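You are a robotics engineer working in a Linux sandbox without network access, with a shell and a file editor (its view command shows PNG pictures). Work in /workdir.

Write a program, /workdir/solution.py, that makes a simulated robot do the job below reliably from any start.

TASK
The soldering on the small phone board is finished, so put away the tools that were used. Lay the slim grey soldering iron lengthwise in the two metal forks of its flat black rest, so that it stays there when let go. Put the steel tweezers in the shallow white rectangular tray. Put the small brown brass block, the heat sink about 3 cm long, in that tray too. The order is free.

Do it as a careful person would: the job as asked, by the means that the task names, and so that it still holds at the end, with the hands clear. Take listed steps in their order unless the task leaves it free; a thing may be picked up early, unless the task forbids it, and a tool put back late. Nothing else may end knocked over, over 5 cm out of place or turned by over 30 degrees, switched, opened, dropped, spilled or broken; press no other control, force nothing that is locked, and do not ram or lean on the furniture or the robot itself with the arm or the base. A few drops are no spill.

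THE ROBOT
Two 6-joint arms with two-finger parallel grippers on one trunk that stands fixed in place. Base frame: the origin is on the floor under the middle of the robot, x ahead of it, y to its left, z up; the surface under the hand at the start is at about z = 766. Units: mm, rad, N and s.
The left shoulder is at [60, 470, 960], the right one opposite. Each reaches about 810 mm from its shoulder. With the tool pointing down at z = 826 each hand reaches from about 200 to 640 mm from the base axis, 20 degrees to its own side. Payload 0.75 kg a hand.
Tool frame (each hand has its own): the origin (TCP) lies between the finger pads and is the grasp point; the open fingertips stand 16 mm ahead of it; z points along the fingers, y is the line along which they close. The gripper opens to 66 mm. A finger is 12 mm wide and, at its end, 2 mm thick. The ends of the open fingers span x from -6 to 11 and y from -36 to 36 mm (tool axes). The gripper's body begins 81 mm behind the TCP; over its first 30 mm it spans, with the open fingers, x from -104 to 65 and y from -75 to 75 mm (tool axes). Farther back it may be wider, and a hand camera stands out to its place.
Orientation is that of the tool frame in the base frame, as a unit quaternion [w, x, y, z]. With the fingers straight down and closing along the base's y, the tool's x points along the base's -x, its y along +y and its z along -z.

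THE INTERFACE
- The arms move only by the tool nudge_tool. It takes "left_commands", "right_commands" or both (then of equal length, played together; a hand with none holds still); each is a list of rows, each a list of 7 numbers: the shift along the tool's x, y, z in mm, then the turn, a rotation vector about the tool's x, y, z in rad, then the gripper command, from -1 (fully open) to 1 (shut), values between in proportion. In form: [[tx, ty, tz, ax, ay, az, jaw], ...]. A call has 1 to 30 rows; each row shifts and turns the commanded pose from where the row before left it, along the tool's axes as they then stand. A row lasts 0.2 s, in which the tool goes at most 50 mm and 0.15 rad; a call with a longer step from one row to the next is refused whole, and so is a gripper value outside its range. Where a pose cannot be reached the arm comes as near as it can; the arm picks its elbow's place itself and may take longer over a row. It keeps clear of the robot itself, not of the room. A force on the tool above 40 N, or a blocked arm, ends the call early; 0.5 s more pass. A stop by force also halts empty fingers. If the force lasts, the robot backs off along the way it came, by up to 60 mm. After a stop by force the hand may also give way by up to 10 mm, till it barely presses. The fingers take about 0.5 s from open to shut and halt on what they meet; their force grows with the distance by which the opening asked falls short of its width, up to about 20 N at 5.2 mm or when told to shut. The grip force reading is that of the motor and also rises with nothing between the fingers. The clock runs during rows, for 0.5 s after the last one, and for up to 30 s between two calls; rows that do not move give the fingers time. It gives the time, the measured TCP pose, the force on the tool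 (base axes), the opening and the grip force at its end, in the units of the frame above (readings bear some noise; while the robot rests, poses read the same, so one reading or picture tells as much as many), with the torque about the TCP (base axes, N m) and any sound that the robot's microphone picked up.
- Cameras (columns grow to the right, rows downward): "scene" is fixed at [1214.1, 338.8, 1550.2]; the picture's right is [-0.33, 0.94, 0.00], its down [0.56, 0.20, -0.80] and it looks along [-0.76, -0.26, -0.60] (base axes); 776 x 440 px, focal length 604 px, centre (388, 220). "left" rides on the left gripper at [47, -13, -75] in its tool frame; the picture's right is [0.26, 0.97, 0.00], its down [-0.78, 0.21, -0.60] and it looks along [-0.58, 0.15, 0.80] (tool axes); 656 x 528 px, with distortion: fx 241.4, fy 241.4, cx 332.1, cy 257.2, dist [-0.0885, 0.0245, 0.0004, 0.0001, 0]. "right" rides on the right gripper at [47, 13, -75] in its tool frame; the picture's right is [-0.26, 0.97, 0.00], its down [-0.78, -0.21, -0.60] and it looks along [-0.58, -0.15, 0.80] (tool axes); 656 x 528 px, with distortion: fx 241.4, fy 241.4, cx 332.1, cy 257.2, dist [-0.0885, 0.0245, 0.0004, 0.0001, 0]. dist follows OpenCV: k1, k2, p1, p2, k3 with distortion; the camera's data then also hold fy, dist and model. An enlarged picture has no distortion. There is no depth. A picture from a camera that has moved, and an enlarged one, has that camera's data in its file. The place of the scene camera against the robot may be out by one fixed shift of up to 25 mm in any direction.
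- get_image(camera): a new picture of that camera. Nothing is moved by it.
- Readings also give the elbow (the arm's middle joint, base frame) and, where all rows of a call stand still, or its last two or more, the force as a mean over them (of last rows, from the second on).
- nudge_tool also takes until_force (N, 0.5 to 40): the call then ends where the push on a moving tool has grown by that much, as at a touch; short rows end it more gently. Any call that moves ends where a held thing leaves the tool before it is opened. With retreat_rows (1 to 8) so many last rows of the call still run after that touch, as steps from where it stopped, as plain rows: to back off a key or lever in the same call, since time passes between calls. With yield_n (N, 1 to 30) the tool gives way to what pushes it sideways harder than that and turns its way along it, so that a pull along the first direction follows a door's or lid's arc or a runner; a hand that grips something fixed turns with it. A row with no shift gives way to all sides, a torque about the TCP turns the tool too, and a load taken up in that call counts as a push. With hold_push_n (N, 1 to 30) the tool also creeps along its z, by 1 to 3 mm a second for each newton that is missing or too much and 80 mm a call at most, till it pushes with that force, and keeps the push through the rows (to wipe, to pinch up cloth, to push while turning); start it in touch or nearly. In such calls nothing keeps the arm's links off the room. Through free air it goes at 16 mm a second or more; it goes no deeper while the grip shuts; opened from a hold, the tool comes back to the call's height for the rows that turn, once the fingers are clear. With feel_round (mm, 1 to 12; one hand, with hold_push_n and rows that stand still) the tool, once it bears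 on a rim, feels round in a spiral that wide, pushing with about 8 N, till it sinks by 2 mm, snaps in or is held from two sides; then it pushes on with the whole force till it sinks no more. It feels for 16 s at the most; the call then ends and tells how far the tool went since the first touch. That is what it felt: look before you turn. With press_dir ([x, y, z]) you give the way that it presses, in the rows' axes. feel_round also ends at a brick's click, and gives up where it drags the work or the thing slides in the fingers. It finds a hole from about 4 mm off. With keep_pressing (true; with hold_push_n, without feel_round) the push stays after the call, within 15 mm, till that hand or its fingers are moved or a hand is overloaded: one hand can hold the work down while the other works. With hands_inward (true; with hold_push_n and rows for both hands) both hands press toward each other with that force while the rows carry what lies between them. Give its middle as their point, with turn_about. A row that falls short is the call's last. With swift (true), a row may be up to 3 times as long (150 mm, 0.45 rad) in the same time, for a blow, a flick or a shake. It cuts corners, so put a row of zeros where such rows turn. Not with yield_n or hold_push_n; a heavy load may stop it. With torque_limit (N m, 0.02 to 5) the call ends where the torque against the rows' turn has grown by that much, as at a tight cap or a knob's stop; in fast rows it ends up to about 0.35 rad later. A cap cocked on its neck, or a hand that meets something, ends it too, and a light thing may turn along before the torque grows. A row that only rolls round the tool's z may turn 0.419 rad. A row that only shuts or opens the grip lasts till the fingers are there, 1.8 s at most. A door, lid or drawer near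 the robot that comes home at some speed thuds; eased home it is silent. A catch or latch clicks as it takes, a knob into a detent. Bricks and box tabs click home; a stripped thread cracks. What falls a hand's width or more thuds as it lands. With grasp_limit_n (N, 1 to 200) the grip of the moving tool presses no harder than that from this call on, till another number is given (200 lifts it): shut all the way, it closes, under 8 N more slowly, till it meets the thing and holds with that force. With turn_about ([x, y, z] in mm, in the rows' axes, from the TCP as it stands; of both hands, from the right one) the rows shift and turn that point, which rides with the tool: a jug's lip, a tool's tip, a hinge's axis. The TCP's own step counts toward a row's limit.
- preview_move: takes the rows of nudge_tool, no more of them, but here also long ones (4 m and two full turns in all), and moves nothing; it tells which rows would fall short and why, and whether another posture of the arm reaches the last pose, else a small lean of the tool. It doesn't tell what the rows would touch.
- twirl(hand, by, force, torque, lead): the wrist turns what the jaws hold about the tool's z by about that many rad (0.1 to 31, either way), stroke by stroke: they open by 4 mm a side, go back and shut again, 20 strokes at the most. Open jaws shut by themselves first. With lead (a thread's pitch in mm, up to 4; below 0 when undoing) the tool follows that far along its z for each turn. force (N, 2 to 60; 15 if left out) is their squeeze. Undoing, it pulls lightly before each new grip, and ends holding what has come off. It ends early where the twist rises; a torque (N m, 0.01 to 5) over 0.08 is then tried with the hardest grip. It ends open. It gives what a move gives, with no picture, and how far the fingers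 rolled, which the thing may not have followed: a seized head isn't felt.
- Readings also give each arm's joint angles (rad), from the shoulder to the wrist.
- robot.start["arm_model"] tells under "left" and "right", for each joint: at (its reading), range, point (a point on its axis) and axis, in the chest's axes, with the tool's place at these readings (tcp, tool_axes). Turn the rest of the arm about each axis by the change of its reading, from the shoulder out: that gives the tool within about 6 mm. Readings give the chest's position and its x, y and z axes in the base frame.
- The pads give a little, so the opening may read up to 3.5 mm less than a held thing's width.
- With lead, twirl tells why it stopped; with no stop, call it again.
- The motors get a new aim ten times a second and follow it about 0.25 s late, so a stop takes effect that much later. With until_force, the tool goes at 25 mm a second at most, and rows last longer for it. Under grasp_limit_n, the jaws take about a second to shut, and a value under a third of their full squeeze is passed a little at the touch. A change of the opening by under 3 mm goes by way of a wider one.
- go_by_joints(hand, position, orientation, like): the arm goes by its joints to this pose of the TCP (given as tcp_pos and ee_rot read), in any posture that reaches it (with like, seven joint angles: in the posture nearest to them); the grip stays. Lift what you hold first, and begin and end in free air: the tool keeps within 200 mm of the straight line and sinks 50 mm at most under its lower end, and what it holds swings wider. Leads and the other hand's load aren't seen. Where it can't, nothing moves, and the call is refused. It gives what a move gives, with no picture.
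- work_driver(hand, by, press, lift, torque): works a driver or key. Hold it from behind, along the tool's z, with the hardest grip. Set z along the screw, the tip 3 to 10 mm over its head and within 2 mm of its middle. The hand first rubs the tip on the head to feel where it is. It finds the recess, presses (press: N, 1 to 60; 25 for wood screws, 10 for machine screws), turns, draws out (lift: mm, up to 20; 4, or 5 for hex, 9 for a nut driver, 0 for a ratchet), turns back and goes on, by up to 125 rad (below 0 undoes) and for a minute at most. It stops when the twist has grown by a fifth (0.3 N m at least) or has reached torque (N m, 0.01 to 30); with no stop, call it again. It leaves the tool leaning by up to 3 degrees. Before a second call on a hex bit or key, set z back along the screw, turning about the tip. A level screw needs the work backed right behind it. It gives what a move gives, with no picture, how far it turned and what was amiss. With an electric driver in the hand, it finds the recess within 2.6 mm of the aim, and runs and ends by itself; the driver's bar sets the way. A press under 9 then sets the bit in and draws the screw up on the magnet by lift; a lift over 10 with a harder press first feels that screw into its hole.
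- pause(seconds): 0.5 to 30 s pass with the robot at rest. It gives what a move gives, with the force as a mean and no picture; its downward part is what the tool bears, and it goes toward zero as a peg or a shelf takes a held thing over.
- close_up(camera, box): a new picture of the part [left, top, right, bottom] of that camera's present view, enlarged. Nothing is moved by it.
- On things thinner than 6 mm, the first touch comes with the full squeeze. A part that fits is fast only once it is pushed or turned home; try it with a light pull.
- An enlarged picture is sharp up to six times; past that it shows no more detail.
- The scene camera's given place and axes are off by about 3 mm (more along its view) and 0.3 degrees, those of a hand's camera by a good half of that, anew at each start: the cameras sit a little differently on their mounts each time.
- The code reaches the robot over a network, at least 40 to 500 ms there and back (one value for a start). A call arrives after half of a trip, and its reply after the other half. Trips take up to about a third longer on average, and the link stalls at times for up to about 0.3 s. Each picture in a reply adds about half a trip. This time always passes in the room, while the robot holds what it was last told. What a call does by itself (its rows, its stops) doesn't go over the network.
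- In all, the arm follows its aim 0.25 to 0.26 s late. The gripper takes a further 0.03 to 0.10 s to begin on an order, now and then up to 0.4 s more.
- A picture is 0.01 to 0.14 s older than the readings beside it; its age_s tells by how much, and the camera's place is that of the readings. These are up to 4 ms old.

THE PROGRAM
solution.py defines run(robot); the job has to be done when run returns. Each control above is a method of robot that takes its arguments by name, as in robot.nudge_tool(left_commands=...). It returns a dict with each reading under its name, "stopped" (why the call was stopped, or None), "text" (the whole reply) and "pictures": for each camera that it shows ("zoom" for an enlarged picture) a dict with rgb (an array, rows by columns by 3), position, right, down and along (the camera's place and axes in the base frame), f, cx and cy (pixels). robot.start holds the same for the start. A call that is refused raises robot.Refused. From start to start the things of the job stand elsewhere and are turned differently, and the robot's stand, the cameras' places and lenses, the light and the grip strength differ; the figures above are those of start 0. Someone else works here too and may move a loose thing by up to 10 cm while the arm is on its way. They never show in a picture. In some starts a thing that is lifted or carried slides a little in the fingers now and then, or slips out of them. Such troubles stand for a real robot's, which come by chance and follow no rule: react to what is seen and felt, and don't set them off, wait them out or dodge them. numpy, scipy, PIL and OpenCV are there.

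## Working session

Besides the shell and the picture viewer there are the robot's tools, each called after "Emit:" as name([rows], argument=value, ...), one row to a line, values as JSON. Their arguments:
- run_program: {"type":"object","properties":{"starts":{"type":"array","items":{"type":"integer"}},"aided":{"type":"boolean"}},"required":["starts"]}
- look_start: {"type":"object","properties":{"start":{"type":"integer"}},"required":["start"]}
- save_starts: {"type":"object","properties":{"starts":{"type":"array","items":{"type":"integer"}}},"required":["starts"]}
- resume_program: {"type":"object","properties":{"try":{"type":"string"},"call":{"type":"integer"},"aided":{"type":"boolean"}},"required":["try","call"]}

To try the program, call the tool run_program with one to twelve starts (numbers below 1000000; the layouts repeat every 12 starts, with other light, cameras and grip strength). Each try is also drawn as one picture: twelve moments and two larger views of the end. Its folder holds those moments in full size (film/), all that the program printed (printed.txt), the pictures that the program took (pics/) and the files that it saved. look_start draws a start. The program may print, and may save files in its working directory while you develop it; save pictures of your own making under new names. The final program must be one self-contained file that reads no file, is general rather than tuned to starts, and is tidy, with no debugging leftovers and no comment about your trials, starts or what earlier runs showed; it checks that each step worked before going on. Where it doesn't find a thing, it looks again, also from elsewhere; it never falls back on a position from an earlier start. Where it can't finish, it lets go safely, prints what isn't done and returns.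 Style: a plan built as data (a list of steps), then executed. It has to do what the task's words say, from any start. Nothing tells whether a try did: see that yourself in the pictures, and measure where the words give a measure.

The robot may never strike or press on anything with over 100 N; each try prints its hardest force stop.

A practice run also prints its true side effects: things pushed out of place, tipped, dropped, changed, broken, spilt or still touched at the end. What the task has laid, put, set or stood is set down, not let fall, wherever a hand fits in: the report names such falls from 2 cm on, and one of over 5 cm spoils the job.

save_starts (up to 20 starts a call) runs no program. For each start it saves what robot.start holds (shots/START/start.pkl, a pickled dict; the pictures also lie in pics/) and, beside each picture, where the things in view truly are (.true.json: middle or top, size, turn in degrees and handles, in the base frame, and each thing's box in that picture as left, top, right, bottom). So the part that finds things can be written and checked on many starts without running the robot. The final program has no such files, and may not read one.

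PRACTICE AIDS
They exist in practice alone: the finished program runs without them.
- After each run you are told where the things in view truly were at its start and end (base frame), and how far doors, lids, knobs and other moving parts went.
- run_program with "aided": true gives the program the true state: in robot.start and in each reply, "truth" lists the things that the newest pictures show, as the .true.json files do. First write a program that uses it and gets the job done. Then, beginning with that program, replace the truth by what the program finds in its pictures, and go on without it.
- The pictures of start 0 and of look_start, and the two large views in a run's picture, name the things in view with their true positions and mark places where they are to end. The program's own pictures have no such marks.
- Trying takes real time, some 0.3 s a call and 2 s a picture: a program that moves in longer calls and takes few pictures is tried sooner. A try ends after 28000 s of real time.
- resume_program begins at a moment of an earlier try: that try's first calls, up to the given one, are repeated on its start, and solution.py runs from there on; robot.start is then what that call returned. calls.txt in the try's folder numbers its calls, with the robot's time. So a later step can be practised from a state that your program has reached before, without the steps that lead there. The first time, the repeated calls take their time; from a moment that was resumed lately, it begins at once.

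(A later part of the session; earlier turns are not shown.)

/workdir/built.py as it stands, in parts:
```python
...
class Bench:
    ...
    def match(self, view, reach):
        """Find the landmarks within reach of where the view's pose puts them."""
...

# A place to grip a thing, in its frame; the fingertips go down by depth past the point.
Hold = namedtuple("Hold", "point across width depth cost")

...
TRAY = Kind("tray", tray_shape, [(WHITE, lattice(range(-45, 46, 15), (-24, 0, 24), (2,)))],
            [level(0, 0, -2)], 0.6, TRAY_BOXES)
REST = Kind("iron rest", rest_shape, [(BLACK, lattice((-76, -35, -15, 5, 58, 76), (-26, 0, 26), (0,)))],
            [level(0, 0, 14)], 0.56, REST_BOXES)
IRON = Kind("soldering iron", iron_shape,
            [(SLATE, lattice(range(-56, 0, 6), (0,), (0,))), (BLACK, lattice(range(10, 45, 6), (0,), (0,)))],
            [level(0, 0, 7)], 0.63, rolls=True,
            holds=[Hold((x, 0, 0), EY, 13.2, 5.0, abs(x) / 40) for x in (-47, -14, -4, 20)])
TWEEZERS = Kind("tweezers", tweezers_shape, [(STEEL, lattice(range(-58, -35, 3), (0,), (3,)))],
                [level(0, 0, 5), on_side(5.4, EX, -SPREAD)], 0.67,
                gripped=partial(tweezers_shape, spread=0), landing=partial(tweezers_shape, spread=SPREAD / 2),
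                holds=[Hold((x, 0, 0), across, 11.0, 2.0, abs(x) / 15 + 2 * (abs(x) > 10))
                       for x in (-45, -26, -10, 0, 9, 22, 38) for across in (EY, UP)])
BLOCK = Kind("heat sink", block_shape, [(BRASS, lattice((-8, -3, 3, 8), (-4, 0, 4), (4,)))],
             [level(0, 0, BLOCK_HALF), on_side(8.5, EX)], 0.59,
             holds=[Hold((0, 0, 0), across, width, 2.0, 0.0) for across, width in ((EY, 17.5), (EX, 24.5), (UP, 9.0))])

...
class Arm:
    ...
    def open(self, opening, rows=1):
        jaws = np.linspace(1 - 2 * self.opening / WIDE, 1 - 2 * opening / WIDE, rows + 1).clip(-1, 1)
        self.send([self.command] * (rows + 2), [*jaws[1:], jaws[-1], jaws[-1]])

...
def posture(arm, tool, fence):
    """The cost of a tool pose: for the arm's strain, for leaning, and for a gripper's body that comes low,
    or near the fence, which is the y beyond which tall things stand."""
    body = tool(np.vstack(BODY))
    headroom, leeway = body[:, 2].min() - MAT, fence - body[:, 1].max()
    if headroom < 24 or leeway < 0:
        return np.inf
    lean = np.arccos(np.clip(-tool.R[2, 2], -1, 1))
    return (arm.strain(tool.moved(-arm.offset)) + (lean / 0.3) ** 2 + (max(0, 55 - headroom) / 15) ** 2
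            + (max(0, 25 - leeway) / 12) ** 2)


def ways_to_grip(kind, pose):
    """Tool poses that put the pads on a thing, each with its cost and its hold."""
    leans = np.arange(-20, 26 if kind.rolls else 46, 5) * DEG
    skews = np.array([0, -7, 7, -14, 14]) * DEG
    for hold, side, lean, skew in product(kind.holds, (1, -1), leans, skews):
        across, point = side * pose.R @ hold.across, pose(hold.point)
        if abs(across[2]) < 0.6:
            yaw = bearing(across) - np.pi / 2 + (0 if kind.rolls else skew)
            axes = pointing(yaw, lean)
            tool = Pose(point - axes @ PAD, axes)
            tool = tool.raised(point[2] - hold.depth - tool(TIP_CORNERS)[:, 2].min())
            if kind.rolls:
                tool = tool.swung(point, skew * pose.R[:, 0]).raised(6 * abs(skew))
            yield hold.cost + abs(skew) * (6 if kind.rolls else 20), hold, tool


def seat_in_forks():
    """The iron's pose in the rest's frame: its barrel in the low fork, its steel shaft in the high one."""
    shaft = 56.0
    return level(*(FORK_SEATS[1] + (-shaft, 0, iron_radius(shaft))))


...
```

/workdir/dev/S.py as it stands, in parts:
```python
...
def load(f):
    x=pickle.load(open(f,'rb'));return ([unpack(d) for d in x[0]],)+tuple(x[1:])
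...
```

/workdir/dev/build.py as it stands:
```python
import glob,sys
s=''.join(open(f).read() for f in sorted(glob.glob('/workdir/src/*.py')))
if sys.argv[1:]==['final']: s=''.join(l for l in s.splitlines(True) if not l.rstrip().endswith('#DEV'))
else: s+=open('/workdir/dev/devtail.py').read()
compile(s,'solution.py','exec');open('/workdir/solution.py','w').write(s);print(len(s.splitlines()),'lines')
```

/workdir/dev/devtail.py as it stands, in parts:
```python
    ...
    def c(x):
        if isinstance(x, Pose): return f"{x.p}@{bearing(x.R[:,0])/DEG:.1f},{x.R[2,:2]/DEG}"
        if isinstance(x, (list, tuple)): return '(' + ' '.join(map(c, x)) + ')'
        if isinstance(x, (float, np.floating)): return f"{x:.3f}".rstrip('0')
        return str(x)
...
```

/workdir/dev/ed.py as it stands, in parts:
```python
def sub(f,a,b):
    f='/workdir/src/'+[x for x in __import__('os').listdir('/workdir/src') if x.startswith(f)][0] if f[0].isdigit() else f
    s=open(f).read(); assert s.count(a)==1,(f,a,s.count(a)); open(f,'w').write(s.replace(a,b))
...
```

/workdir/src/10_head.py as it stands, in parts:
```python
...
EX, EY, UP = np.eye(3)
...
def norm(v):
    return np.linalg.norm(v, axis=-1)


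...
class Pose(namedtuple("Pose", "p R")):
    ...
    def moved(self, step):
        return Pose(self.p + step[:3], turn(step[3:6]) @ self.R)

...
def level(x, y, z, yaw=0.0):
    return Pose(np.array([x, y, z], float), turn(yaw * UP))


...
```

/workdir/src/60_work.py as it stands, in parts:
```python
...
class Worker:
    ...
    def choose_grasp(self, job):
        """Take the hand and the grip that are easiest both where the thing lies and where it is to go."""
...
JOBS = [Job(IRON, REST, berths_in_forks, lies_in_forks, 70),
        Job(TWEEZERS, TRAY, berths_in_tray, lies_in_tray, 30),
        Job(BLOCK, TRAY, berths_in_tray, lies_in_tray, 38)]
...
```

```bash
cd /workdir; cat > dev/t55.py <<'EOF'
import glob,re,sys,numpy as np
np.set_printoptions(precision=0,suppress=True,linewidth=200)
n=0
for f in sorted(glob.glob('runs/0*/log.txt')):
    last={};step='';n+=1;held=set()
    for l in open(f):
        if 'STEP' in l: step=l.split('STEP ')[1].strip()
        m=re.search(r'TRUTH (.*?) \((.*)\)',l)
        if m:
            try:T=np.array(m[2].split(),float)
            except: continue
            k=m[1]
            if k in last and np.linalg.norm(T[:2]-last[k][:2])>18 and abs(T[2]-last[k][2])<2 and T[2]<778 and not re.match('take|carry|set_down|let_go|put_back',step):
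                d=lambda T:np.hypot(T[0]-60,T[1]-470)
                print(f[5:-8],l.split()[:2],step,k,last[k],T,'by',round(np.linalg.norm(T[:2]-last[k][:2])),'reach',round(d(last[k])),round(d(T)),'r',round(np.hypot(*last[k][:2])),round(np.hypot(*T[:2])))
            last[k]=T
print(n)
EOF
python3 dev/t55.py; python3 - <<'EOF'
import json,glob,numpy as np
for s in range(12):
    for f in glob.glob(f'/workdir/shots/{s}/pics/*scene.true.json')+glob.glob(f'/workdir/shots/{s}/*scene.true.json'):
        d=json.load(open(f)); d=d if isinstance(d,list) else d.get('things',d)
        for t in d:
            if 'heat' in t['name']: c=t['centre']; print(s,c,t['yaw'],round(np.hypot(c[0]-60,c[1]-470)))
EOF
```

```text
009_start3 ['112', '220s'] approach heat sink brass heat sink [610.  57. 774.  83.] [611.  98. 774.  90.] by 41 reach 688 665 r 613 619
009_start32 ['110', '238s'] approach heat sink brass heat sink [568. 121. 774. -51.] [532.  86. 774. -47.] by 50 reach 616 608 r 581 539
009_start33 ['111', '221s'] approach heat sink brass heat sink [ 600.  111.  774. -103.] [ 590.  159.  774. -106.] by 49 reach 648 615 r 610 611
012_start52 ['111', '230s'] approach heat sink brass heat sink [592. 126. 774. 161.] [607.  86. 774. 160.] by 43 reach 634 668 r 605 613
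012_start59 ['111', '243s'] approach heat sink brass heat sink [600. 178. 774. 147.] [541. 169. 774. 154.] by 60 reach 614 567 r 626 567
013_start78 ['114', '296s'] approach heat sink brass heat sink [ 674.  128.  774. -158.] [ 614.  144.  774. -160.] by 62 reach 703 643 r 686 631
013_start80 ['106', '231s'] approach heat sink brass heat sink [568. 121. 774. -51.] [528. 131. 774. -58.] by 41 reach 616 578 r 581 544
016_start89 ['295', '770s'] approach heat sink brass heat sink [519. 127. 774. -51.] [477.  79. 774. -49.] by 64 reach 573 572 r 534 483
018_start95 ['387', '852s'] approach heat sink brass heat sink [600. 178. 774. 147.] [543. 161. 774. 153.] by 59 reach 614 573 r 626 566
019_start102 ['131', '283s'] approach heat sink brass heat sink [ 674.  128.  774. -158.] [ 635.  136.  774. -160.] by 40 reach 703 665 r 686 649
019_start99 ['108', '290s'] approach heat sink brass heat sink [610.  57. 774.  83.] [605.  27. 774.  87.] by 30 reach 688 702 r 613 606
022_start100 ['26', '77s']  brass heat sink [592. 126. 774. 161.] [595.  95. 774. 163.] by 31 reach 634 653 r 605 603
022_start93 ['26', '74s']  brass heat sink [ 600.  111.  774. -103.] [ 601.  149.  774. -104.] by 38 reach 648 629 r 610 619
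023_start100 ['26', '78s']  brass heat sink [592. 126. 774. 161.] [615.  80. 774. 165.] by 51 reach 634 678 r 605 620
54
0 [596.0, 89.0, 774.0] -32.0 658
1 [597.0, 118.0, 774.0] -76.0 642
2 [607.0, 94.0, 774.0] 35.0 664
3 [610.0, 57.0, 774.0] 83.0 688
4 [592.0, 126.0, 774.0] 161.0 634
5 [519.0, 127.0, 774.0] -51.0 573
6 [674.0, 128.0, 774.0] -158.0 703
7 [539.0, 139.0, 774.0] -108.0 582
8 [568.0, 121.0, 774.0] -51.0 616
9 [600.0, 111.0, 774.0] -103.0 648
10 [538.0, 67.0, 774.0] -105.0 625
11 [600.0, 178.0, 774.0] 147.0 614
```

```bash
cd /workdir; cp -r src dev/src_v5; cd dev; cat ed.py; cat t50.py; python3 - <<'EOF'
from ed import *
sub('30','''# A place to grip a thing, in its frame; the fingertips go down by depth past the point.
Hold = namedtuple("Hold", "point across width depth cost")''','''# A place to grip a thing, in its frame. The fingertips go down by depth past the point.
# flare: the way in which the thing widens from there; fingers that lean that way squeeze it out.
Hold = namedtuple("Hold", "point across width depth cost flare", defaults=[0 * UP])''')
sub('30','''             holds=[Hold((0, 0, 0), across, width, 2.0, 0.0) for across, width in ((EY, 17.5), (EX, 24.5), (UP, 9.0))])''',
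'''             holds=[Hold((0, 0, 0), EY, 17.5, 2.4, 0.0, flare=-EX), Hold((-8.5, 0, 0), EY, 18.5, 2.4, 3.0),
                    Hold((0, 0, 0), EX, 24.5, 2.4, 0.0, flare=EY), Hold((0.5, 5, 0), EX, 25.0, 2.4, 2.0),
                    Hold((0, 0, 0), UP, 9.0, 2.4, 0.0)])''')
sub('55','''            yield hold.cost + abs(skew) * (6 if kind.rolls else 20), hold, tool''','''            squeeze = max(0, (pose.R @ hold.flare)[:2] @ axes[:2, 2] - 0.2)
            yield hold.cost + abs(skew) * (6 if kind.rolls else 20) + 60 * squeeze, hold, tool''')
sub('55','headroom < 24','headroom < 20')
EOF
cd ..; python3 dev/build.py
```

```text
def sub(f,a,b):
    f='/workdir/src/'+[x for x in __import__('os').listdir('/workdir/src') if x.startswith(f)][0] if f[0].isdigit() else f
    s=open(f).read(); assert s.count(a)==1,(f,a,s.count(a)); open(f,'w').write(s.replace(a,b))
def between(f,a,b,new):
    f='/workdir/src/'+[x for x in __import__('os').listdir('/workdir/src') if x.startswith(f)][0] if f[0].isdigit() else f
    s=open(f).read(); assert s.count(a)==1,(f,a,s.count(a)); i=s.index(a); j=s.index(b,i+1); open(f,'w').write(s[:i]+new+s[j:])
import sys; sys.path.insert(0,'dev')
exec(open('dev/S.py').read())
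_L=LOG
def LOG(*a,**k):
    if a[0]=='grasp': _L(*a)
r=Replay(sys.argv[1]); w=Worker(r)
for a in w.arms: a.move=(lambda a: lambda tool,*x,**k: a.send([a.command]))(a)
views,nt=load(sorted(glob.glob(sys.argv[1]+'/survey*.pkl'))[0])
w.eyes.views=views
import re
txt=open(sys.argv[1]+'/log.txt').read()
for k in (TRAY,REST,IRON,TWEEZERS,BLOCK):
    m=re.findall(r'detect '+k.name+r' [\d.]+ \[(.*?)\]@(.*?),',txt.split('STEP choose_grasp')[0])[-1]
    w.places[k]=level(*map(float,m[0].split()),float(m[1])*DEG)
for a in w.arms:
    m=re.findall(r'survey '+a.name+r' \[.*?\] \(\[(.*?)\]',txt.split('STEP choose_grasp')[0])[-1]
    a.offset=np.array(m.split(),float)/[1,1,1,57,57,57]
w.fence=w.places[TRAY].p[1]+120
for job in JOBS:
    t=time.time(); w.choose_grasp(job); print(time.time()-t)
if len(sys.argv)>2:
    w.places[TWEEZERS]=level(444.83,142.02,774.6,-93.6*DEG); w.choose_grasp(JOBS[1])
    rng=np.random.default_rng(0); n=0
    while n<14:
        p=w.places[TRAY]@level(rng.uniform(-110,110),rng.uniform(-70,70),7,rng.uniform(-.7,.7)+(np.pi if w.places[TRAY].R[1,0]>0 else 0))
        d=distance(p(TWEEZERS.points),TRAY,w.places[TRAY])
        if not 0<d<4 or p.p[1]>w.places[TRAY].p[1]+10: continue
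        n+=1; w.places[TWEEZERS]=p; w.tried.clear(); _L(w.places[TRAY].inverse()@p,d)
        try: w.choose_grasp(JOBS[1])
        except Setback as e: print(e)
1557 lines
```

```bash
cd /workdir; python3 - <<'EOF'
s=open('dev/t50.py').read()
s=s[:s.index('for job in JOBS')]+'''
def LOG(*a,**k):
    if a[0]=='grasp': print('   ',a[1],a[2].point,a[2].width,round(a[3],1),a[4][a[4].index('yaw'):a[4].index(' q ')])
print(w.places[BLOCK].p, w.arms[0].offset, w.arms[0].links)
w.places[TWEEZERS]=w.places[TRAY]@level(0,0,7,0.45)
w.places[IRON]=w.places[REST]@seat_in_forks()
w.choose_grasp(JOBS[2]); b=w.places[BLOCK]
for d in ((-5,-30),(10,-61),(0,-60),(-20,-80),(15,-20),(30,0),(50,0),(60,40),(-40,-90)):
  for yaw in (0,0.6):
    w.places[BLOCK]=b.moved(np.r_[d,0,0,0,yaw]); w.tried.clear(); w.eyes.clutter=lambda k: np.zeros((0,3)); print(d,yaw,end='')
    try: w.choose_grasp(JOBS[2])
    except Setback as e: print('   ',e)
'''
open('dev/t56.py','w').write(s)
EOF
python3 dev/t56.py runs/019_start99;python3 dev/t56.py runs/019_start102
```

```text
[595.68  60.62 774.03] [-13.84   2.67  -0.33  -0.    -0.02   0.02] [305.87 300.   199.72]
    left (0, 0, 0) 24.5 25.8 yaw -9 z [ 0.57 -0.09 -0.82] span 573
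(-5, -30) 0    left (0, 0, 0) 24.5 32.6 yaw -9 z [ 0.64 -0.1  -0.77] span 579
(-5, -30) 0.6    left (-8.5, 0, 0) 18.5 29.7 yaw -50 z [ 0.41 -0.5  -0.77] span 567
(10, -61) 0    no hand can bring it to the tray
(10, -61) 0.6    right (0.5, 5, 0) 25.0 44.6 yaw 40 z [ 0.5   0.41 -0.77] span 582
(0, -60) 0    right (0, 0, 0) 24.5 47.7 yaw 19 z [ 0.67  0.23 -0.71] span 580
(0, -60) 0.6    left (-8.5, 0, 0) 18.5 40.8 yaw -43 z [ 0.51 -0.49 -0.71] span 574
(-20, -80) 0    right (0, 0, 0) 24.5 39.6 yaw 19 z [ 0.61  0.21 -0.77] span 563
(-20, -80) 0.6    right (0, 0, 0) 24.5 36.2 yaw 40 z [ 0.5   0.41 -0.77] span 552
(15, -20) 0    left (0, 0, 0) 24.5 39.0 yaw -9 z [ 0.7  -0.11 -0.71] span 575
(15, -20) 0.6    left (-8.5, 0, 0) 18.5 33.7 yaw -43 z [ 0.47 -0.44 -0.77] span 574
(30, 0) 0    left (0, 0, 0) 24.5 38.4 yaw -9 z [ 0.7  -0.11 -0.71] span 572
(30, 0) 0.6    left (-8.5, 0, 0) 18.5 34.0 yaw -43 z [ 0.47 -0.44 -0.77] span 575
(50, 0) 0    no hand can bring it to the tray
(50, 0) 0.6    left (0, 0, 0) 17.5 67.1 yaw -43 z [ 0.51 -0.49 -0.71] span 570
(60, 40) 0    left (0.5, 5, 0) 25.0 34.6 yaw -9 z [ 0.64 -0.1  -0.77] span 577
(60, 40) 0.6    left (-8.5, 0, 0) 18.5 40.2 yaw -43 z [ 0.51 -0.49 -0.71] span 566
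(-40, -90) 0    right (0, 0, 0) 24.5 36.5 yaw 19 z [ 0.61  0.21 -0.77] span 542
(-40, -90) 0.6    right (0, 0, 0) 24.5 34.8 yaw 40 z [ 0.5   0.41 -0.77] span 530
[659.39 147.1  773.75] [-16.12  22.64  -0.19  -0.02   0.02  -0.02] [305.85 299.96 199.72]
    left (0.5, 5, 0) 25.0 34.3 yaw -56 z [ 0.36 -0.53 -0.77] span 570
(-5, -30) 0    left (0.5, 5, 0) 25.0 34.8 yaw -42 z [ 0.48 -0.43 -0.77] span 565
(-5, -30) 0.6    left (0.5, 5, 0) 25.0 30.0 yaw -22 z [ 0.6  -0.24 -0.77] span 565
(10, -61) 0    no hand can bring it to the tray
(10, -61) 0.6    no hand can bring it to the tray
(0, -60) 0    no hand can bring it to the tray
(0, -60) 0.6    no hand can bring it to the tray
(-20, -80) 0    left (0, 0, 0) 24.5 67.4 yaw -49 z [ 0.46 -0.53 -0.71] span 565
(-20, -80) 0.6    left (0, 0, 0) 24.5 67.5 yaw -29 z [ 0.62 -0.34 -0.71] span 560
(15, -20) 0    left (0.5, 5, 0) 25.0 42.0 yaw -42 z [ 0.53 -0.47 -0.71] span 566
(15, -20) 0.6    left (0.5, 5, 0) 25.0 39.1 yaw -29 z [ 0.62 -0.34 -0.71] span 562
(30, 0) 0    left (0, 0, 0) 24.5 68.9 yaw -42 z [ 0.53 -0.47 -0.71] span 567
(30, 0) 0.6    left (0, 0, 0) 24.5 64.7 yaw -22 z [ 0.66 -0.26 -0.71] span 562
(50, 0) 0    no hand can bring it to the tray
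(50, 0) 0.6    no hand can bring it to the tray
(60, 40) 0    no hand can bring it to the tray
(60, 40) 0.6    no hand can bring it to the tray
(-40, -90) 0    left (0.5, 5, 0) 25.0 36.5 yaw -56 z [ 0.4  -0.59 -0.71] span 564
(-40, -90) 0.6    left (0.5, 5, 0) 25.0 36.4 yaw -22 z [ 0.66 -0.26 -0.71] span 560
```

Emit:
run_program(starts=[111,114,119,112,117,118,110,108], aided=true)

```text
start 111: the program ran to its end; ended at 497 s after 189 calls; force stops 0; side effects: none; picture: runs/024_start111/film.png
truly, at the start (base frame, mm): soldering iron middle [366.0, -87.0, 776.0], turned -23.0 degrees; iron rest top [447.0, -102.0, 804.0], turned 153.0 degrees; steel tweezers middle [411.0, 98.0, 775.0], turned 173.0 degrees; parts tray top [460.0, 170.0, 770.0], turned -92.0 degrees; brass heat sink middle [610.0, 57.0, 774.0], turned 82.0 degrees; hot air wand middle [382.0, 331.0, 902.0], turned -96.0 degrees; red test plug middle [381.0, 282.0, 811.0], turned -99.0 degrees; black test plug middle [371.0, 292.0, 805.0], turned -99.0 degrees; tweezer leaf middle [402.0, 100.0, 775.0], turned to -0.0 degrees (shut 0.0, open 10.0); meter range dial middle [424.0, 293.0, 802.0], turned to -0.0 degrees (shut -120.0, open 120.0); meter max button middle [458.0, 262.0, 802.0], slid to -0.0 (shut 0.0, open 2.0); iron rest middle [459.0, -107.0, 801.0], turned -117.0 degrees; dirty usb cable middle [454.0, -167.0, 771.0]; round opening pick middle [445.0, -200.0, 770.0], turned -90.0 degrees; parts tray middle [460.0, 170.0, 774.0], turned -90.0 degrees; red backing film middle [465.0, -190.0, 770.0], turned -90.0 degrees
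truly, at the end (base frame, mm): soldering iron middle [432.0, -91.0, 807.0], turned -116.0 degrees; iron rest top [447.0, -100.0, 804.0], turned 152.0 degrees; steel tweezers middle [465.0, 169.0, 775.0], turned 151.0 degrees; parts tray top [460.0, 170.0, 770.0], turned -92.0 degrees; brass heat sink middle [482.0, 137.0, 776.0], turned 72.0 degrees; hot air wand middle [382.0, 331.0, 902.0], turned -96.0 degrees; red test plug middle [381.0, 282.0, 811.0], turned -99.0 degrees; black test plug middle [371.0, 292.0, 805.0], turned -99.0 degrees; meter range dial middle [424.0, 293.0, 802.0], turned to -0.0 degrees (shut -120.0, open 120.0); glue cap middle [334.0, -309.0, 767.0], turned -93.0 degrees; meter max button middle [458.0, 262.0, 802.0], slid to -0.0 (shut 0.0, open 2.0); glue tube middle [392.0, -312.0, 775.0], turned -93.0 degrees; black usb-c plug middle [411.0, -288.0, 763.0], turned -86.0 degrees; meter hold button middle [466.0, 313.0, 798.0], slid to -0.0 (shut 0.0, open 2.0); round opening pick middle [445.0, -200.0, 770.0], turned -90.0 degrees; multimeter middle [457.0, 286.0, 781.0], turned -99.0 degrees
truly, parts that move: tweezer leaf turns from 0 (shut) to 10 (open) degrees: -0 at the start, -0 to 10.5 on the way, -0 at the end; meter range dial turns from -120 (shut) to 120 (open) degrees: -0 at the start, -0 to -0 on the way, -0 at the end; meter max button slides from 0 (shut) to 2 (open) mm: -0 at the start, -0 to -0 on the way, -0 at the end; iron temperature knob turns from -120 (shut) to 120 (open) degrees: 0 at the start, 0 to 0 on the way, 0 at the end; air flow knob turns from -120 (shut) to 120 (open) degrees: -120 at the start, -120 to -120 on the way, -120 at the end; iron switch slides from 0 (shut) to 12 (open) mm: -0 at the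 start, -0 to -0 on the way, -0 at the end; meter hold button slides from 0 (shut) to 2 (open) mm: -0 at the start, -0 to -0 on the way, -0 at the end
Setback with the heat sink, at approach: no heat sink in the place last seen
Done: the soldering iron into the iron rest
Done: the tweezers into the tray
Done: the heat sink into the tray

start 114: the program ran to its end; ended at 350 s after 162 calls; force stops 0; side effects: none; picture: runs/024_start114/film.png
truly, at the start (base frame, mm): soldering iron middle [416.0, -37.0, 776.0], turned -23.0 degrees; iron rest top [497.0, -49.0, 804.0], turned 153.0 degrees; steel tweezers middle [461.0, 148.0, 775.0], turned 173.0 degrees; parts tray top [510.0, 220.0, 770.0], turned -92.0 degrees; brass heat sink middle [674.0, 128.0, 774.0], turned -158.0 degrees; tweezer leaf middle [452.0, 150.0, 775.0], turned to -0.0 degrees (shut 0.0, open 10.0); hot air wand middle [432.0, 381.0, 902.0], turned -96.0 degrees; red test plug middle [431.0, 332.0, 811.0], turned -99.0 degrees; black test plug middle [421.0, 342.0, 805.0], turned -99.0 degrees; sim holder middle [450.0, 74.0, 772.0], turned -83.0 degrees; phone main board middle [472.0, 82.0, 771.0], turned -83.0 degrees; parts tray middle [510.0, 220.0, 774.0], turned -90.0 degrees; meter max button middle [508.0, 312.0, 802.0], slid to -0.0 (shut 0.0, open 2.0); meter range dial middle [474.0, 343.0, 802.0], turned to -0.0 degrees (shut -120.0, open 120.0); multimeter middle [507.0, 336.0, 781.0], turned -99.0 degrees; meter hold button middle [516.0, 363.0, 798.0], slid to -0.0 (shut 0.0, open 2.0)
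truly, at the end (base frame, mm): soldering iron middle [481.0, -40.0, 807.0], turned -111.0 degrees; iron rest top [497.0, -49.0, 804.0], turned 153.0 degrees; steel tweezers middle [513.0, 222.0, 775.0], turned -150.0 degrees; parts tray top [510.0, 220.0, 770.0], turned -92.0 degrees; brass heat sink middle [520.0, 247.0, 774.0], turned -67.0 degrees; hot air wand middle [432.0, 381.0, 902.0], turned -96.0 degrees; red test plug middle [431.0, 332.0, 811.0], turned -99.0 degrees; glue cap middle [384.0, -259.0, 767.0], turned -93.0 degrees; black test plug middle [421.0, 342.0, 805.0], turned -99.0 degrees; glue tube middle [442.0, -262.0, 775.0], turned -93.0 degrees; iron temperature knob middle [401.0, 462.0, 849.0], turned to 0.0 degrees (shut -120.0, open 120.0); gold usb-c plug middle [438.0, -297.0, 763.0], turned -96.0 degrees; meter range dial middle [474.0, 343.0, 802.0], turned to -0.0 degrees (shut -120.0, open 120.0); black usb-c plug middle [461.0, -238.0, 763.0], turned -86.0 degrees; charging port board middle [442.0, -318.0, 760.0], turned -90.0 degrees; meter max button middle [508.0, 312.0, 802.0], slid to -0.0 (shut 0.0, open 2.0)
truly, parts that move: tweezer leaf turns from 0 (shut) to 10 (open) degrees: -0 at the start, -0 to 10.5 on the way, -0 at the end; meter max button slides from 0 (shut) to 2 (open) mm: -0 at the start, -0 to -0 on the way, -0 at the end; meter range dial turns from -120 (shut) to 120 (open) degrees: -0 at the start, -0 to -0 on the way, -0 at the end; meter hold button slides from 0 (shut) to 2 (open) mm: -0 at the start, -0 to -0 on the way, -0 at the end; iron temperature knob turns from -120 (shut) to 120 (open) degrees: 0 at the start, 0 to 0 on the way, 0 at the end; uv torch button slides from 0 (shut) to 2 (open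) mm: -0 at the start, -0 to -0 on the way, -0 at the end
Done: the soldering iron into the iron rest
Done: the tweezers into the tray
Done: the heat sink into the tray

start 119: the program ran to its end; ended at 328 s after 152 calls; force stops 0; side effects: none; picture: runs/024_start119/film.png
truly, at the start (base frame, mm): soldering iron middle [412.0, 15.0, 776.0], turned -27.0 degrees; iron rest top [496.0, -4.0, 803.0], turned 150.0 degrees; steel tweezers middle [461.0, 198.0, 775.0], turned 173.0 degrees; parts tray top [510.0, 270.0, 770.0], turned -92.0 degrees; brass heat sink middle [600.0, 178.0, 774.0], turned 147.0 degrees; hot air wand middle [432.0, 431.0, 902.0], turned -96.0 degrees; red test plug middle [431.0, 382.0, 811.0], turned -99.0 degrees; black test plug middle [421.0, 392.0, 805.0], turned -99.0 degrees; meter range dial middle [474.0, 393.0, 802.0], turned to -0.0 degrees (shut -120.0, open 120.0); meter max button middle [508.0, 362.0, 802.0], slid to -0.0 (shut 0.0, open 2.0); iron temperature knob middle [401.0, 512.0, 849.0], turned to 0.0 degrees (shut -120.0, open 120.0); glue cap middle [384.0, -209.0, 767.0], turned -93.0 degrees; round opening pick middle [495.0, -100.0, 770.0], turned -90.0 degrees; dirty usb cable middle [504.0, -67.0, 771.0]; meter hold button middle [516.0, 413.0, 798.0], slid to -0.0 (shut 0.0, open 2.0); glue tube middle [442.0, -212.0, 775.0], turned -93.0 degrees
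truly, at the end (base frame, mm): soldering iron middle [481.0, 9.0, 807.0], turned -118.0 degrees; iron rest top [496.0, -2.0, 803.0], turned 150.0 degrees; steel tweezers middle [517.0, 267.0, 775.0], turned 149.0 degrees; parts tray top [510.0, 270.0, 770.0], turned -92.0 degrees; brass heat sink middle [527.0, 236.0, 776.0], turned 172.0 degrees; hot air wand middle [432.0, 431.0, 902.0], turned -96.0 degrees; glue cap middle [384.0, -209.0, 767.0], turned -93.0 degrees; red test plug middle [431.0, 382.0, 811.0], turned -99.0 degrees; black test plug middle [421.0, 392.0, 805.0], turned -99.0 degrees; glue tube middle [442.0, -212.0, 775.0], turned -93.0 degrees; gold usb-c plug middle [438.0, -247.0, 763.0], turned -96.0 degrees; charging port board middle [442.0, -268.0, 760.0], turned -90.0 degrees; black usb-c plug middle [461.0, -188.0, 763.0], turned -86.0 degrees; sim holder middle [450.0, 124.0, 772.0], turned -83.0 degrees; meter range dial middle [474.0, 393.0, 802.0], turned to -0.0 degrees (shut -120.0, open 120.0); phone main board middle [472.0, 132.0, 771.0], turned -83.0 degrees
truly, parts that move: meter range dial turns from -120 (shut) to 120 (open) degrees: -0 at the start, -0 to -0 on the way, -0 at the end; meter max button slides from 0 (shut) to 2 (open) mm: -0 at the start, -0 to -0 on the way, -0 at the end; iron temperature knob turns from -120 (shut) to 120 (open) degrees: 0 at the start, 0 to 0 on the way, 0 at the end; meter hold button slides from 0 (shut) to 2 (open) mm: -0 at the start, -0 to -0 on the way, -0 at the end; tweezer leaf turns from 0 (shut) to 10 (open) degrees: -0 at the start, -0 to 10.5 on the way, -0 at the end; uv torch button slides from 0 (shut) to 2 (open) mm: -0 at the start, -0 to -0 on the way, -0 at the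 end
Done: the soldering iron into the iron rest
Done: the tweezers into the tray
Done: the heat sink into the tray

start 112: the program ran to its end; ended at 362 s after 147 calls; force stops 0; side effects: none; picture: runs/024_start112/film.png
truly, at the start (base frame, mm): soldering iron middle [362.0, -36.0, 776.0], turned -27.0 degrees; iron rest top [446.0, -51.0, 803.0], turned 150.0 degrees; steel tweezers middle [411.0, 148.0, 775.0], turned 173.0 degrees; parts tray top [460.0, 220.0, 770.0], turned -92.0 degrees; brass heat sink middle [592.0, 126.0, 774.0], turned 161.0 degrees; hot air wand middle [382.0, 381.0, 902.0], turned -96.0 degrees; iron rest middle [458.0, -58.0, 800.0], turned -119.0 degrees; dirty usb cable middle [454.0, -117.0, 771.0]; sim holder middle [400.0, 74.0, 772.0], turned -83.0 degrees; red test plug middle [381.0, 332.0, 811.0], turned -99.0 degrees; round opening pick middle [445.0, -150.0, 770.0], turned -90.0 degrees; shield can middle [424.0, 66.0, 772.0], turned -83.0 degrees; red backing film middle [465.0, -140.0, 770.0], turned -90.0 degrees; beige usb cable middle [365.0, -142.0, 706.0]; black test plug middle [371.0, 342.0, 805.0], turned -99.0 degrees; phone main board middle [422.0, 82.0, 771.0], turned -83.0 degrees
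truly, at the end (base frame, mm): soldering iron middle [430.0, -42.0, 806.0], turned -116.0 degrees; iron rest top [446.0, -51.0, 803.0], turned 150.0 degrees; steel tweezers middle [460.0, 222.0, 775.0], turned -148.0 degrees; parts tray top [461.0, 219.0, 770.0], turned -92.0 degrees; brass heat sink middle [470.0, 247.0, 774.0], turned -116.0 degrees; hot air wand middle [382.0, 381.0, 902.0], turned -96.0 degrees; red test plug middle [381.0, 332.0, 811.0], turned -99.0 degrees; glue cap middle [334.0, -259.0, 767.0], turned -93.0 degrees; iron temperature knob middle [351.0, 462.0, 849.0], turned to 0.0 degrees (shut -120.0, open 120.0); glue tube middle [392.0, -262.0, 775.0], turned -93.0 degrees; meter range dial middle [424.0, 343.0, 802.0], turned to -0.0 degrees (shut -120.0, open 120.0); gold usb-c plug middle [388.0, -297.0, 763.0], turned -96.0 degrees; black usb-c plug middle [411.0, -238.0, 763.0], turned -86.0 degrees; meter max button middle [458.0, 312.0, 802.0], slid to -0.0 (shut 0.0, open 2.0); charging port board middle [392.0, -318.0, 760.0], turned -90.0 degrees; tweezer leaf middle [452.0, 218.0, 775.0], turned to -0.0 degrees (shut 0.0, open 10.0)
truly, parts that move: iron temperature knob turns from -120 (shut) to 120 (open) degrees: 0 at the start, 0 to 0 on the way, 0 at the end; meter range dial turns from -120 (shut) to 120 (open) degrees: -0 at the start, -0 to -0 on the way, -0 at the end; tweezer leaf turns from 0 (shut) to 10 (open) degrees: -0 at the start, -0 to 10.5 on the way, -0 at the end; meter max button slides from 0 (shut) to 2 (open) mm: -0 at the start, -0 to -0 on the way, -0 at the end; uv torch button slides from 0 (shut) to 2 (open) mm: -0 at the start, -0 to -0 on the way, -0 at the end; meter hold button slides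 from 0 (shut) to 2 (open) mm: -0 at the start, -0 to -0 on the way, -0 at the end
Done: the soldering iron into the iron rest
Done: the tweezers into the tray
Done: the heat sink into the tray

start 117: the program ran to its end; ended at 360 s after 147 calls; force stops 0; side effects: none; picture: runs/024_start117/film.png
truly, at the start (base frame, mm): soldering iron middle [362.0, -36.0, 776.0], turned -27.0 degrees; iron rest top [446.0, -51.0, 803.0], turned 150.0 degrees; steel tweezers middle [411.0, 148.0, 775.0], turned 173.0 degrees; parts tray top [460.0, 220.0, 770.0], turned -92.0 degrees; brass heat sink middle [600.0, 111.0, 774.0], turned -103.0 degrees; hot air wand middle [382.0, 381.0, 902.0], turned -96.0 degrees; red test plug middle [381.0, 332.0, 811.0], turned -99.0 degrees; tweezer leaf middle [402.0, 150.0, 775.0], turned to -0.0 degrees (shut 0.0, open 10.0); black test plug middle [371.0, 342.0, 805.0], turned -99.0 degrees; meter max button middle [458.0, 312.0, 802.0], slid to -0.0 (shut 0.0, open 2.0); parts tray middle [460.0, 220.0, 774.0], turned -90.0 degrees; meter range dial middle [424.0, 343.0, 802.0], turned to -0.0 degrees (shut -120.0, open 120.0); sim holder middle [400.0, 74.0, 772.0], turned -83.0 degrees; phone main board middle [422.0, 82.0, 771.0], turned -83.0 degrees; multimeter middle [457.0, 336.0, 781.0], turned -99.0 degrees; shield can middle [424.0, 66.0, 772.0], turned -83.0 degrees
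truly, at the end (base frame, mm): soldering iron middle [431.0, -40.0, 807.0], turned -118.0 degrees; iron rest top [446.0, -51.0, 803.0], turned 150.0 degrees; steel tweezers middle [466.0, 219.0, 775.0], turned 150.0 degrees; parts tray top [460.0, 220.0, 770.0], turned -92.0 degrees; brass heat sink middle [476.0, 188.0, 776.0], turned -93.0 degrees; hot air wand middle [382.0, 381.0, 902.0], turned -96.0 degrees; red test plug middle [381.0, 332.0, 811.0], turned -99.0 degrees; black test plug middle [371.0, 342.0, 805.0], turned -99.0 degrees; glue cap middle [334.0, -259.0, 767.0], turned -93.0 degrees; glue tube middle [392.0, -262.0, 775.0], turned -93.0 degrees; meter range dial middle [424.0, 343.0, 802.0], turned to -0.0 degrees (shut -120.0, open 120.0); meter max button middle [458.0, 312.0, 802.0], slid to -0.0 (shut 0.0, open 2.0); gold usb-c plug middle [388.0, -297.0, 763.0], turned -96.0 degrees; black usb-c plug middle [411.0, -238.0, 763.0], turned -86.0 degrees; charging port board middle [392.0, -318.0, 760.0], turned -90.0 degrees; tweezer leaf middle [459.0, 224.0, 775.0], turned to -0.0 degrees (shut 0.0, open 10.0)
truly, parts that move: tweezer leaf turns from 0 (shut) to 10 (open) degrees: -0 at the start, -0 to 10.5 on the way, -0 at the end; meter max button slides from 0 (shut) to 2 (open) mm: -0 at the start, -0 to -0 on the way, -0 at the end; meter range dial turns from -120 (shut) to 120 (open) degrees: -0 at the start, -0 to -0 on the way, -0 at the end; meter hold button slides from 0 (shut) to 2 (open) mm: -0 at the start, -0 to -0 on the way, -0 at the end; iron temperature knob turns from -120 (shut) to 120 (open) degrees: 0 at the start, 0 to 0 on the way, 0 at the end; uv torch button slides from 0 (shut) to 2 (open) mm: -0 at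 the start, -0 to -0 on the way, -0 at the end
Done: the soldering iron into the iron rest
Done: the tweezers into the tray
Done: the heat sink into the tray

start 118: the program ran to its end; ended at 308 s after 150 calls; force stops 0; side effects: none; picture: runs/024_start118/film.png
truly, at the start (base frame, mm): soldering iron middle [366.0, -87.0, 776.0], turned -23.0 degrees; iron rest top [447.0, -102.0, 804.0], turned 153.0 degrees; steel tweezers middle [411.0, 98.0, 775.0], turned 173.0 degrees; parts tray top [460.0, 170.0, 770.0], turned -92.0 degrees; brass heat sink middle [538.0, 67.0, 774.0], turned -105.0 degrees; hot air wand middle [382.0, 331.0, 902.0], turned -96.0 degrees; red test plug middle [381.0, 282.0, 811.0], turned -99.0 degrees; black test plug middle [371.0, 292.0, 805.0], turned -99.0 degrees; meter range dial middle [424.0, 293.0, 802.0], turned to -0.0 degrees (shut -120.0, open 120.0); meter max button middle [458.0, 262.0, 802.0], slid to -0.0 (shut 0.0, open 2.0); parts tray middle [460.0, 170.0, 774.0], turned -90.0 degrees; multimeter middle [457.0, 286.0, 781.0], turned -99.0 degrees; tweezer leaf middle [402.0, 100.0, 775.0], turned to -0.0 degrees (shut 0.0, open 10.0); meter hold button middle [466.0, 313.0, 798.0], slid to -0.0 (shut 0.0, open 2.0); iron temperature knob middle [351.0, 412.0, 849.0], turned to 0.0 degrees (shut -120.0, open 120.0); iron switch middle [354.0, 411.0, 801.0], slid to -0.0 (shut 0.0, open 12.0)
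truly, at the end (base frame, mm): soldering iron middle [432.0, -92.0, 807.0], turned -115.0 degrees; iron rest top [446.0, -100.0, 804.0], turned 152.0 degrees; steel tweezers middle [462.0, 172.0, 775.0], turned -150.0 degrees; parts tray top [460.0, 170.0, 770.0], turned -92.0 degrees; brass heat sink middle [470.0, 197.0, 774.0], turned -81.0 degrees; hot air wand middle [382.0, 331.0, 902.0], turned -96.0 degrees; red test plug middle [381.0, 282.0, 811.0], turned -99.0 degrees; black test plug middle [371.0, 292.0, 805.0], turned -99.0 degrees; glue cap middle [334.0, -309.0, 767.0], turned -93.0 degrees; meter range dial middle [424.0, 293.0, 802.0], turned to -0.0 degrees (shut -120.0, open 120.0); glue tube middle [392.0, -312.0, 775.0], turned -93.0 degrees; meter max button middle [458.0, 262.0, 802.0], slid to -0.0 (shut 0.0, open 2.0); black usb-c plug middle [411.0, -288.0, 763.0], turned -86.0 degrees; gold usb-c plug middle [388.0, -347.0, 763.0], turned -96.0 degrees; round opening pick middle [445.0, -200.0, 770.0], turned -90.0 degrees; meter hold button middle [466.0, 313.0, 798.0], slid to -0.0 (shut 0.0, open 2.0)
truly, parts that move: meter range dial turns from -120 (shut) to 120 (open) degrees: -0 at the start, -0 to -0 on the way, -0 at the end; meter max button slides from 0 (shut) to 2 (open) mm: -0 at the start, -0 to -0 on the way, -0 at the end; tweezer leaf turns from 0 (shut) to 10 (open) degrees: -0 at the start, -0 to 10.5 on the way, -0 at the end; meter hold button slides from 0 (shut) to 2 (open) mm: -0 at the start, -0 to -0 on the way, -0 at the end; iron temperature knob turns from -120 (shut) to 120 (open) degrees: 0 at the start, 0 to 0 on the way, 0 at the end; iron switch slides from 0 (shut) to 12 (open) mm: -0 at the start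, -0 to -0 on the way, -0 at the end; air flow knob turns from -120 (shut) to 120 (open) degrees: -120 at the start, -120 to -120 on the way, -120 at the end
Done: the soldering iron into the iron rest
Done: the tweezers into the tray
Done: the heat sink into the tray

start 110: the program ran to its end; ended at 445 s after 185 calls; force stops 0; side effects: none; picture: runs/024_start110/film.png
truly, at the start (base frame, mm): soldering iron middle [362.0, -36.0, 776.0], turned -27.0 degrees; iron rest top [446.0, -50.0, 803.0], turned 151.0 degrees; steel tweezers middle [411.0, 149.0, 775.0], turned 173.0 degrees; parts tray top [460.0, 220.0, 770.0], turned -92.0 degrees; brass heat sink middle [607.0, 95.0, 774.0], turned 35.0 degrees; hot air wand middle [382.0, 381.0, 902.0], turned -96.0 degrees; tweezer leaf middle [402.0, 151.0, 775.0], turned to -0.0 degrees (shut 0.0, open 10.0); red test plug middle [380.0, 332.0, 811.0], turned -99.0 degrees; sim holder middle [400.0, 74.0, 772.0], turned -83.0 degrees; iron rest middle [458.0, -57.0, 801.0], turned -119.0 degrees; phone main board middle [422.0, 83.0, 771.0], turned -83.0 degrees; black test plug middle [371.0, 342.0, 805.0], turned -99.0 degrees; shield can middle [424.0, 66.0, 772.0], turned -83.0 degrees; dirty usb cable middle [454.0, -117.0, 771.0]; round opening pick middle [445.0, -150.0, 770.0], turned -90.0 degrees; parts tray middle [460.0, 220.0, 774.0], turned -90.0 degrees
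truly, at the end (base frame, mm): soldering iron middle [431.0, -40.0, 807.0], turned -117.0 degrees; iron rest top [446.0, -50.0, 803.0], turned 151.0 degrees; steel tweezers middle [467.0, 219.0, 775.0], turned 152.0 degrees; parts tray top [460.0, 220.0, 770.0], turned -92.0 degrees; brass heat sink middle [483.0, 190.0, 776.0], turned 73.0 degrees; hot air wand middle [382.0, 381.0, 902.0], turned -96.0 degrees; red test plug middle [380.0, 332.0, 811.0], turned -99.0 degrees; black test plug middle [371.0, 342.0, 805.0], turned -99.0 degrees; glue cap middle [334.0, -259.0, 767.0], turned -93.0 degrees; glue tube middle [392.0, -262.0, 775.0], turned -93.0 degrees; cable tag middle [395.0, -245.0, 762.0], turned -90.0 degrees; meter range dial middle [424.0, 343.0, 802.0], turned to -0.0 degrees (shut -120.0, open 120.0); gold usb-c plug middle [388.0, -297.0, 763.0], turned -96.0 degrees; black usb-c plug middle [411.0, -238.0, 763.0], turned -86.0 degrees; charging port board middle [392.0, -318.0, 760.0], turned -90.0 degrees; meter max button middle [458.0, 312.0, 802.0], slid to -0.0 (shut 0.0, open 2.0)
truly, parts that move: tweezer leaf turns from 0 (shut) to 10 (open) degrees: -0 at the start, -0 to 10.5 on the way, -0 at the end; iron temperature knob turns from -120 (shut) to 120 (open) degrees: 0 at the start, 0 to 0 on the way, 0 at the end; meter range dial turns from -120 (shut) to 120 (open) degrees: -0 at the start, -0 to -0 on the way, -0 at the end; meter max button slides from 0 (shut) to 2 (open) mm: -0 at the start, -0 to -0 on the way, -0 at the end; uv torch button slides from 0 (shut) to 2 (open) mm: -0 at the start, -0 to -0 on the way, -0 at the end; meter hold button slides from 0 (shut) to 2 (open) mm: -0 at the start, -0 to -0 on the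 way, -0 at the end
Setback with the heat sink, at approach: no heat sink in the place last seen
Done: the soldering iron into the iron rest
Done: the tweezers into the tray
Done: the heat sink into the tray

start 108: the program ran to its end; ended at 369 s after 145 calls; force stops 0; side effects: none; picture: runs/024_start108/film.png
truly, at the start (base frame, mm): soldering iron middle [362.0, -36.0, 776.0], turned -27.0 degrees; iron rest top [446.0, -51.0, 803.0], turned 150.0 degrees; steel tweezers middle [411.0, 148.0, 775.0], turned 172.0 degrees; parts tray top [460.0, 220.0, 770.0], turned -92.0 degrees; brass heat sink middle [596.0, 88.0, 774.0], turned -32.0 degrees; iron rest middle [457.0, -57.0, 801.0], turned -119.0 degrees; dirty usb cable middle [454.0, -117.0, 771.0]; round opening pick middle [445.0, -150.0, 770.0], turned -90.0 degrees; red backing film middle [465.0, -140.0, 770.0], turned -90.0 degrees; hot air wand middle [382.0, 381.0, 902.0], turned -96.0 degrees; tweezer leaf middle [402.0, 150.0, 775.0], turned to -0.0 degrees (shut 0.0, open 10.0); sim holder middle [400.0, 74.0, 772.0], turned -83.0 degrees; shield can middle [424.0, 66.0, 772.0], turned -83.0 degrees; red test plug middle [381.0, 332.0, 811.0], turned -99.0 degrees; brown usb-c plug middle [495.0, -168.0, 769.0], turned -76.0 degrees; black usb-c plug middle [411.0, -238.0, 763.0], turned -86.0 degrees
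truly, at the end (base frame, mm): soldering iron middle [430.0, -40.0, 807.0], turned -118.0 degrees; iron rest top [446.0, -51.0, 803.0], turned 150.0 degrees; steel tweezers middle [462.0, 223.0, 775.0], turned -149.0 degrees; parts tray top [460.0, 220.0, 770.0], turned -92.0 degrees; brass heat sink middle [471.0, 251.0, 774.0], turned 28.0 degrees; hot air wand middle [382.0, 381.0, 902.0], turned -96.0 degrees; red test plug middle [381.0, 332.0, 811.0], turned -99.0 degrees; black test plug middle [371.0, 342.0, 805.0], turned -99.0 degrees; glue cap middle [334.0, -259.0, 767.0], turned -93.0 degrees; iron temperature knob middle [351.0, 462.0, 849.0], turned to 0.0 degrees (shut -120.0, open 120.0); glue tube middle [392.0, -262.0, 775.0], turned -93.0 degrees; meter range dial middle [424.0, 343.0, 802.0], turned to -0.0 degrees (shut -120.0, open 120.0); meter max button middle [458.0, 312.0, 802.0], slid to -0.0 (shut 0.0, open 2.0); gold usb-c plug middle [388.0, -297.0, 763.0], turned -96.0 degrees; black usb-c plug middle [411.0, -238.0, 763.0], turned -86.0 degrees; charging port board middle [392.0, -318.0, 760.0], turned -90.0 degrees
truly, parts that move: tweezer leaf turns from 0 (shut) to 10 (open) degrees: -0 at the start, -0 to 10.5 on the way, -0 at the end; iron temperature knob turns from -120 (shut) to 120 (open) degrees: 0 at the start, 0 to 0 on the way, 0 at the end; meter range dial turns from -120 (shut) to 120 (open) degrees: -0 at the start, -0 to -0 on the way, -0 at the end; meter max button slides from 0 (shut) to 2 (open) mm: -0 at the start, -0 to -0 on the way, -0 at the end; uv torch button slides from 0 (shut) to 2 (open) mm: -0 at the start, -0 to -0 on the way, -0 at the end; meter hold button slides from 0 (shut) to 2 (open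) mm: -0 at the start, -0 to -0 on the way, -0 at the end
Done: the soldering iron into the iron rest
Done: the tweezers into the tray
Done: the heat sink into the tray
```

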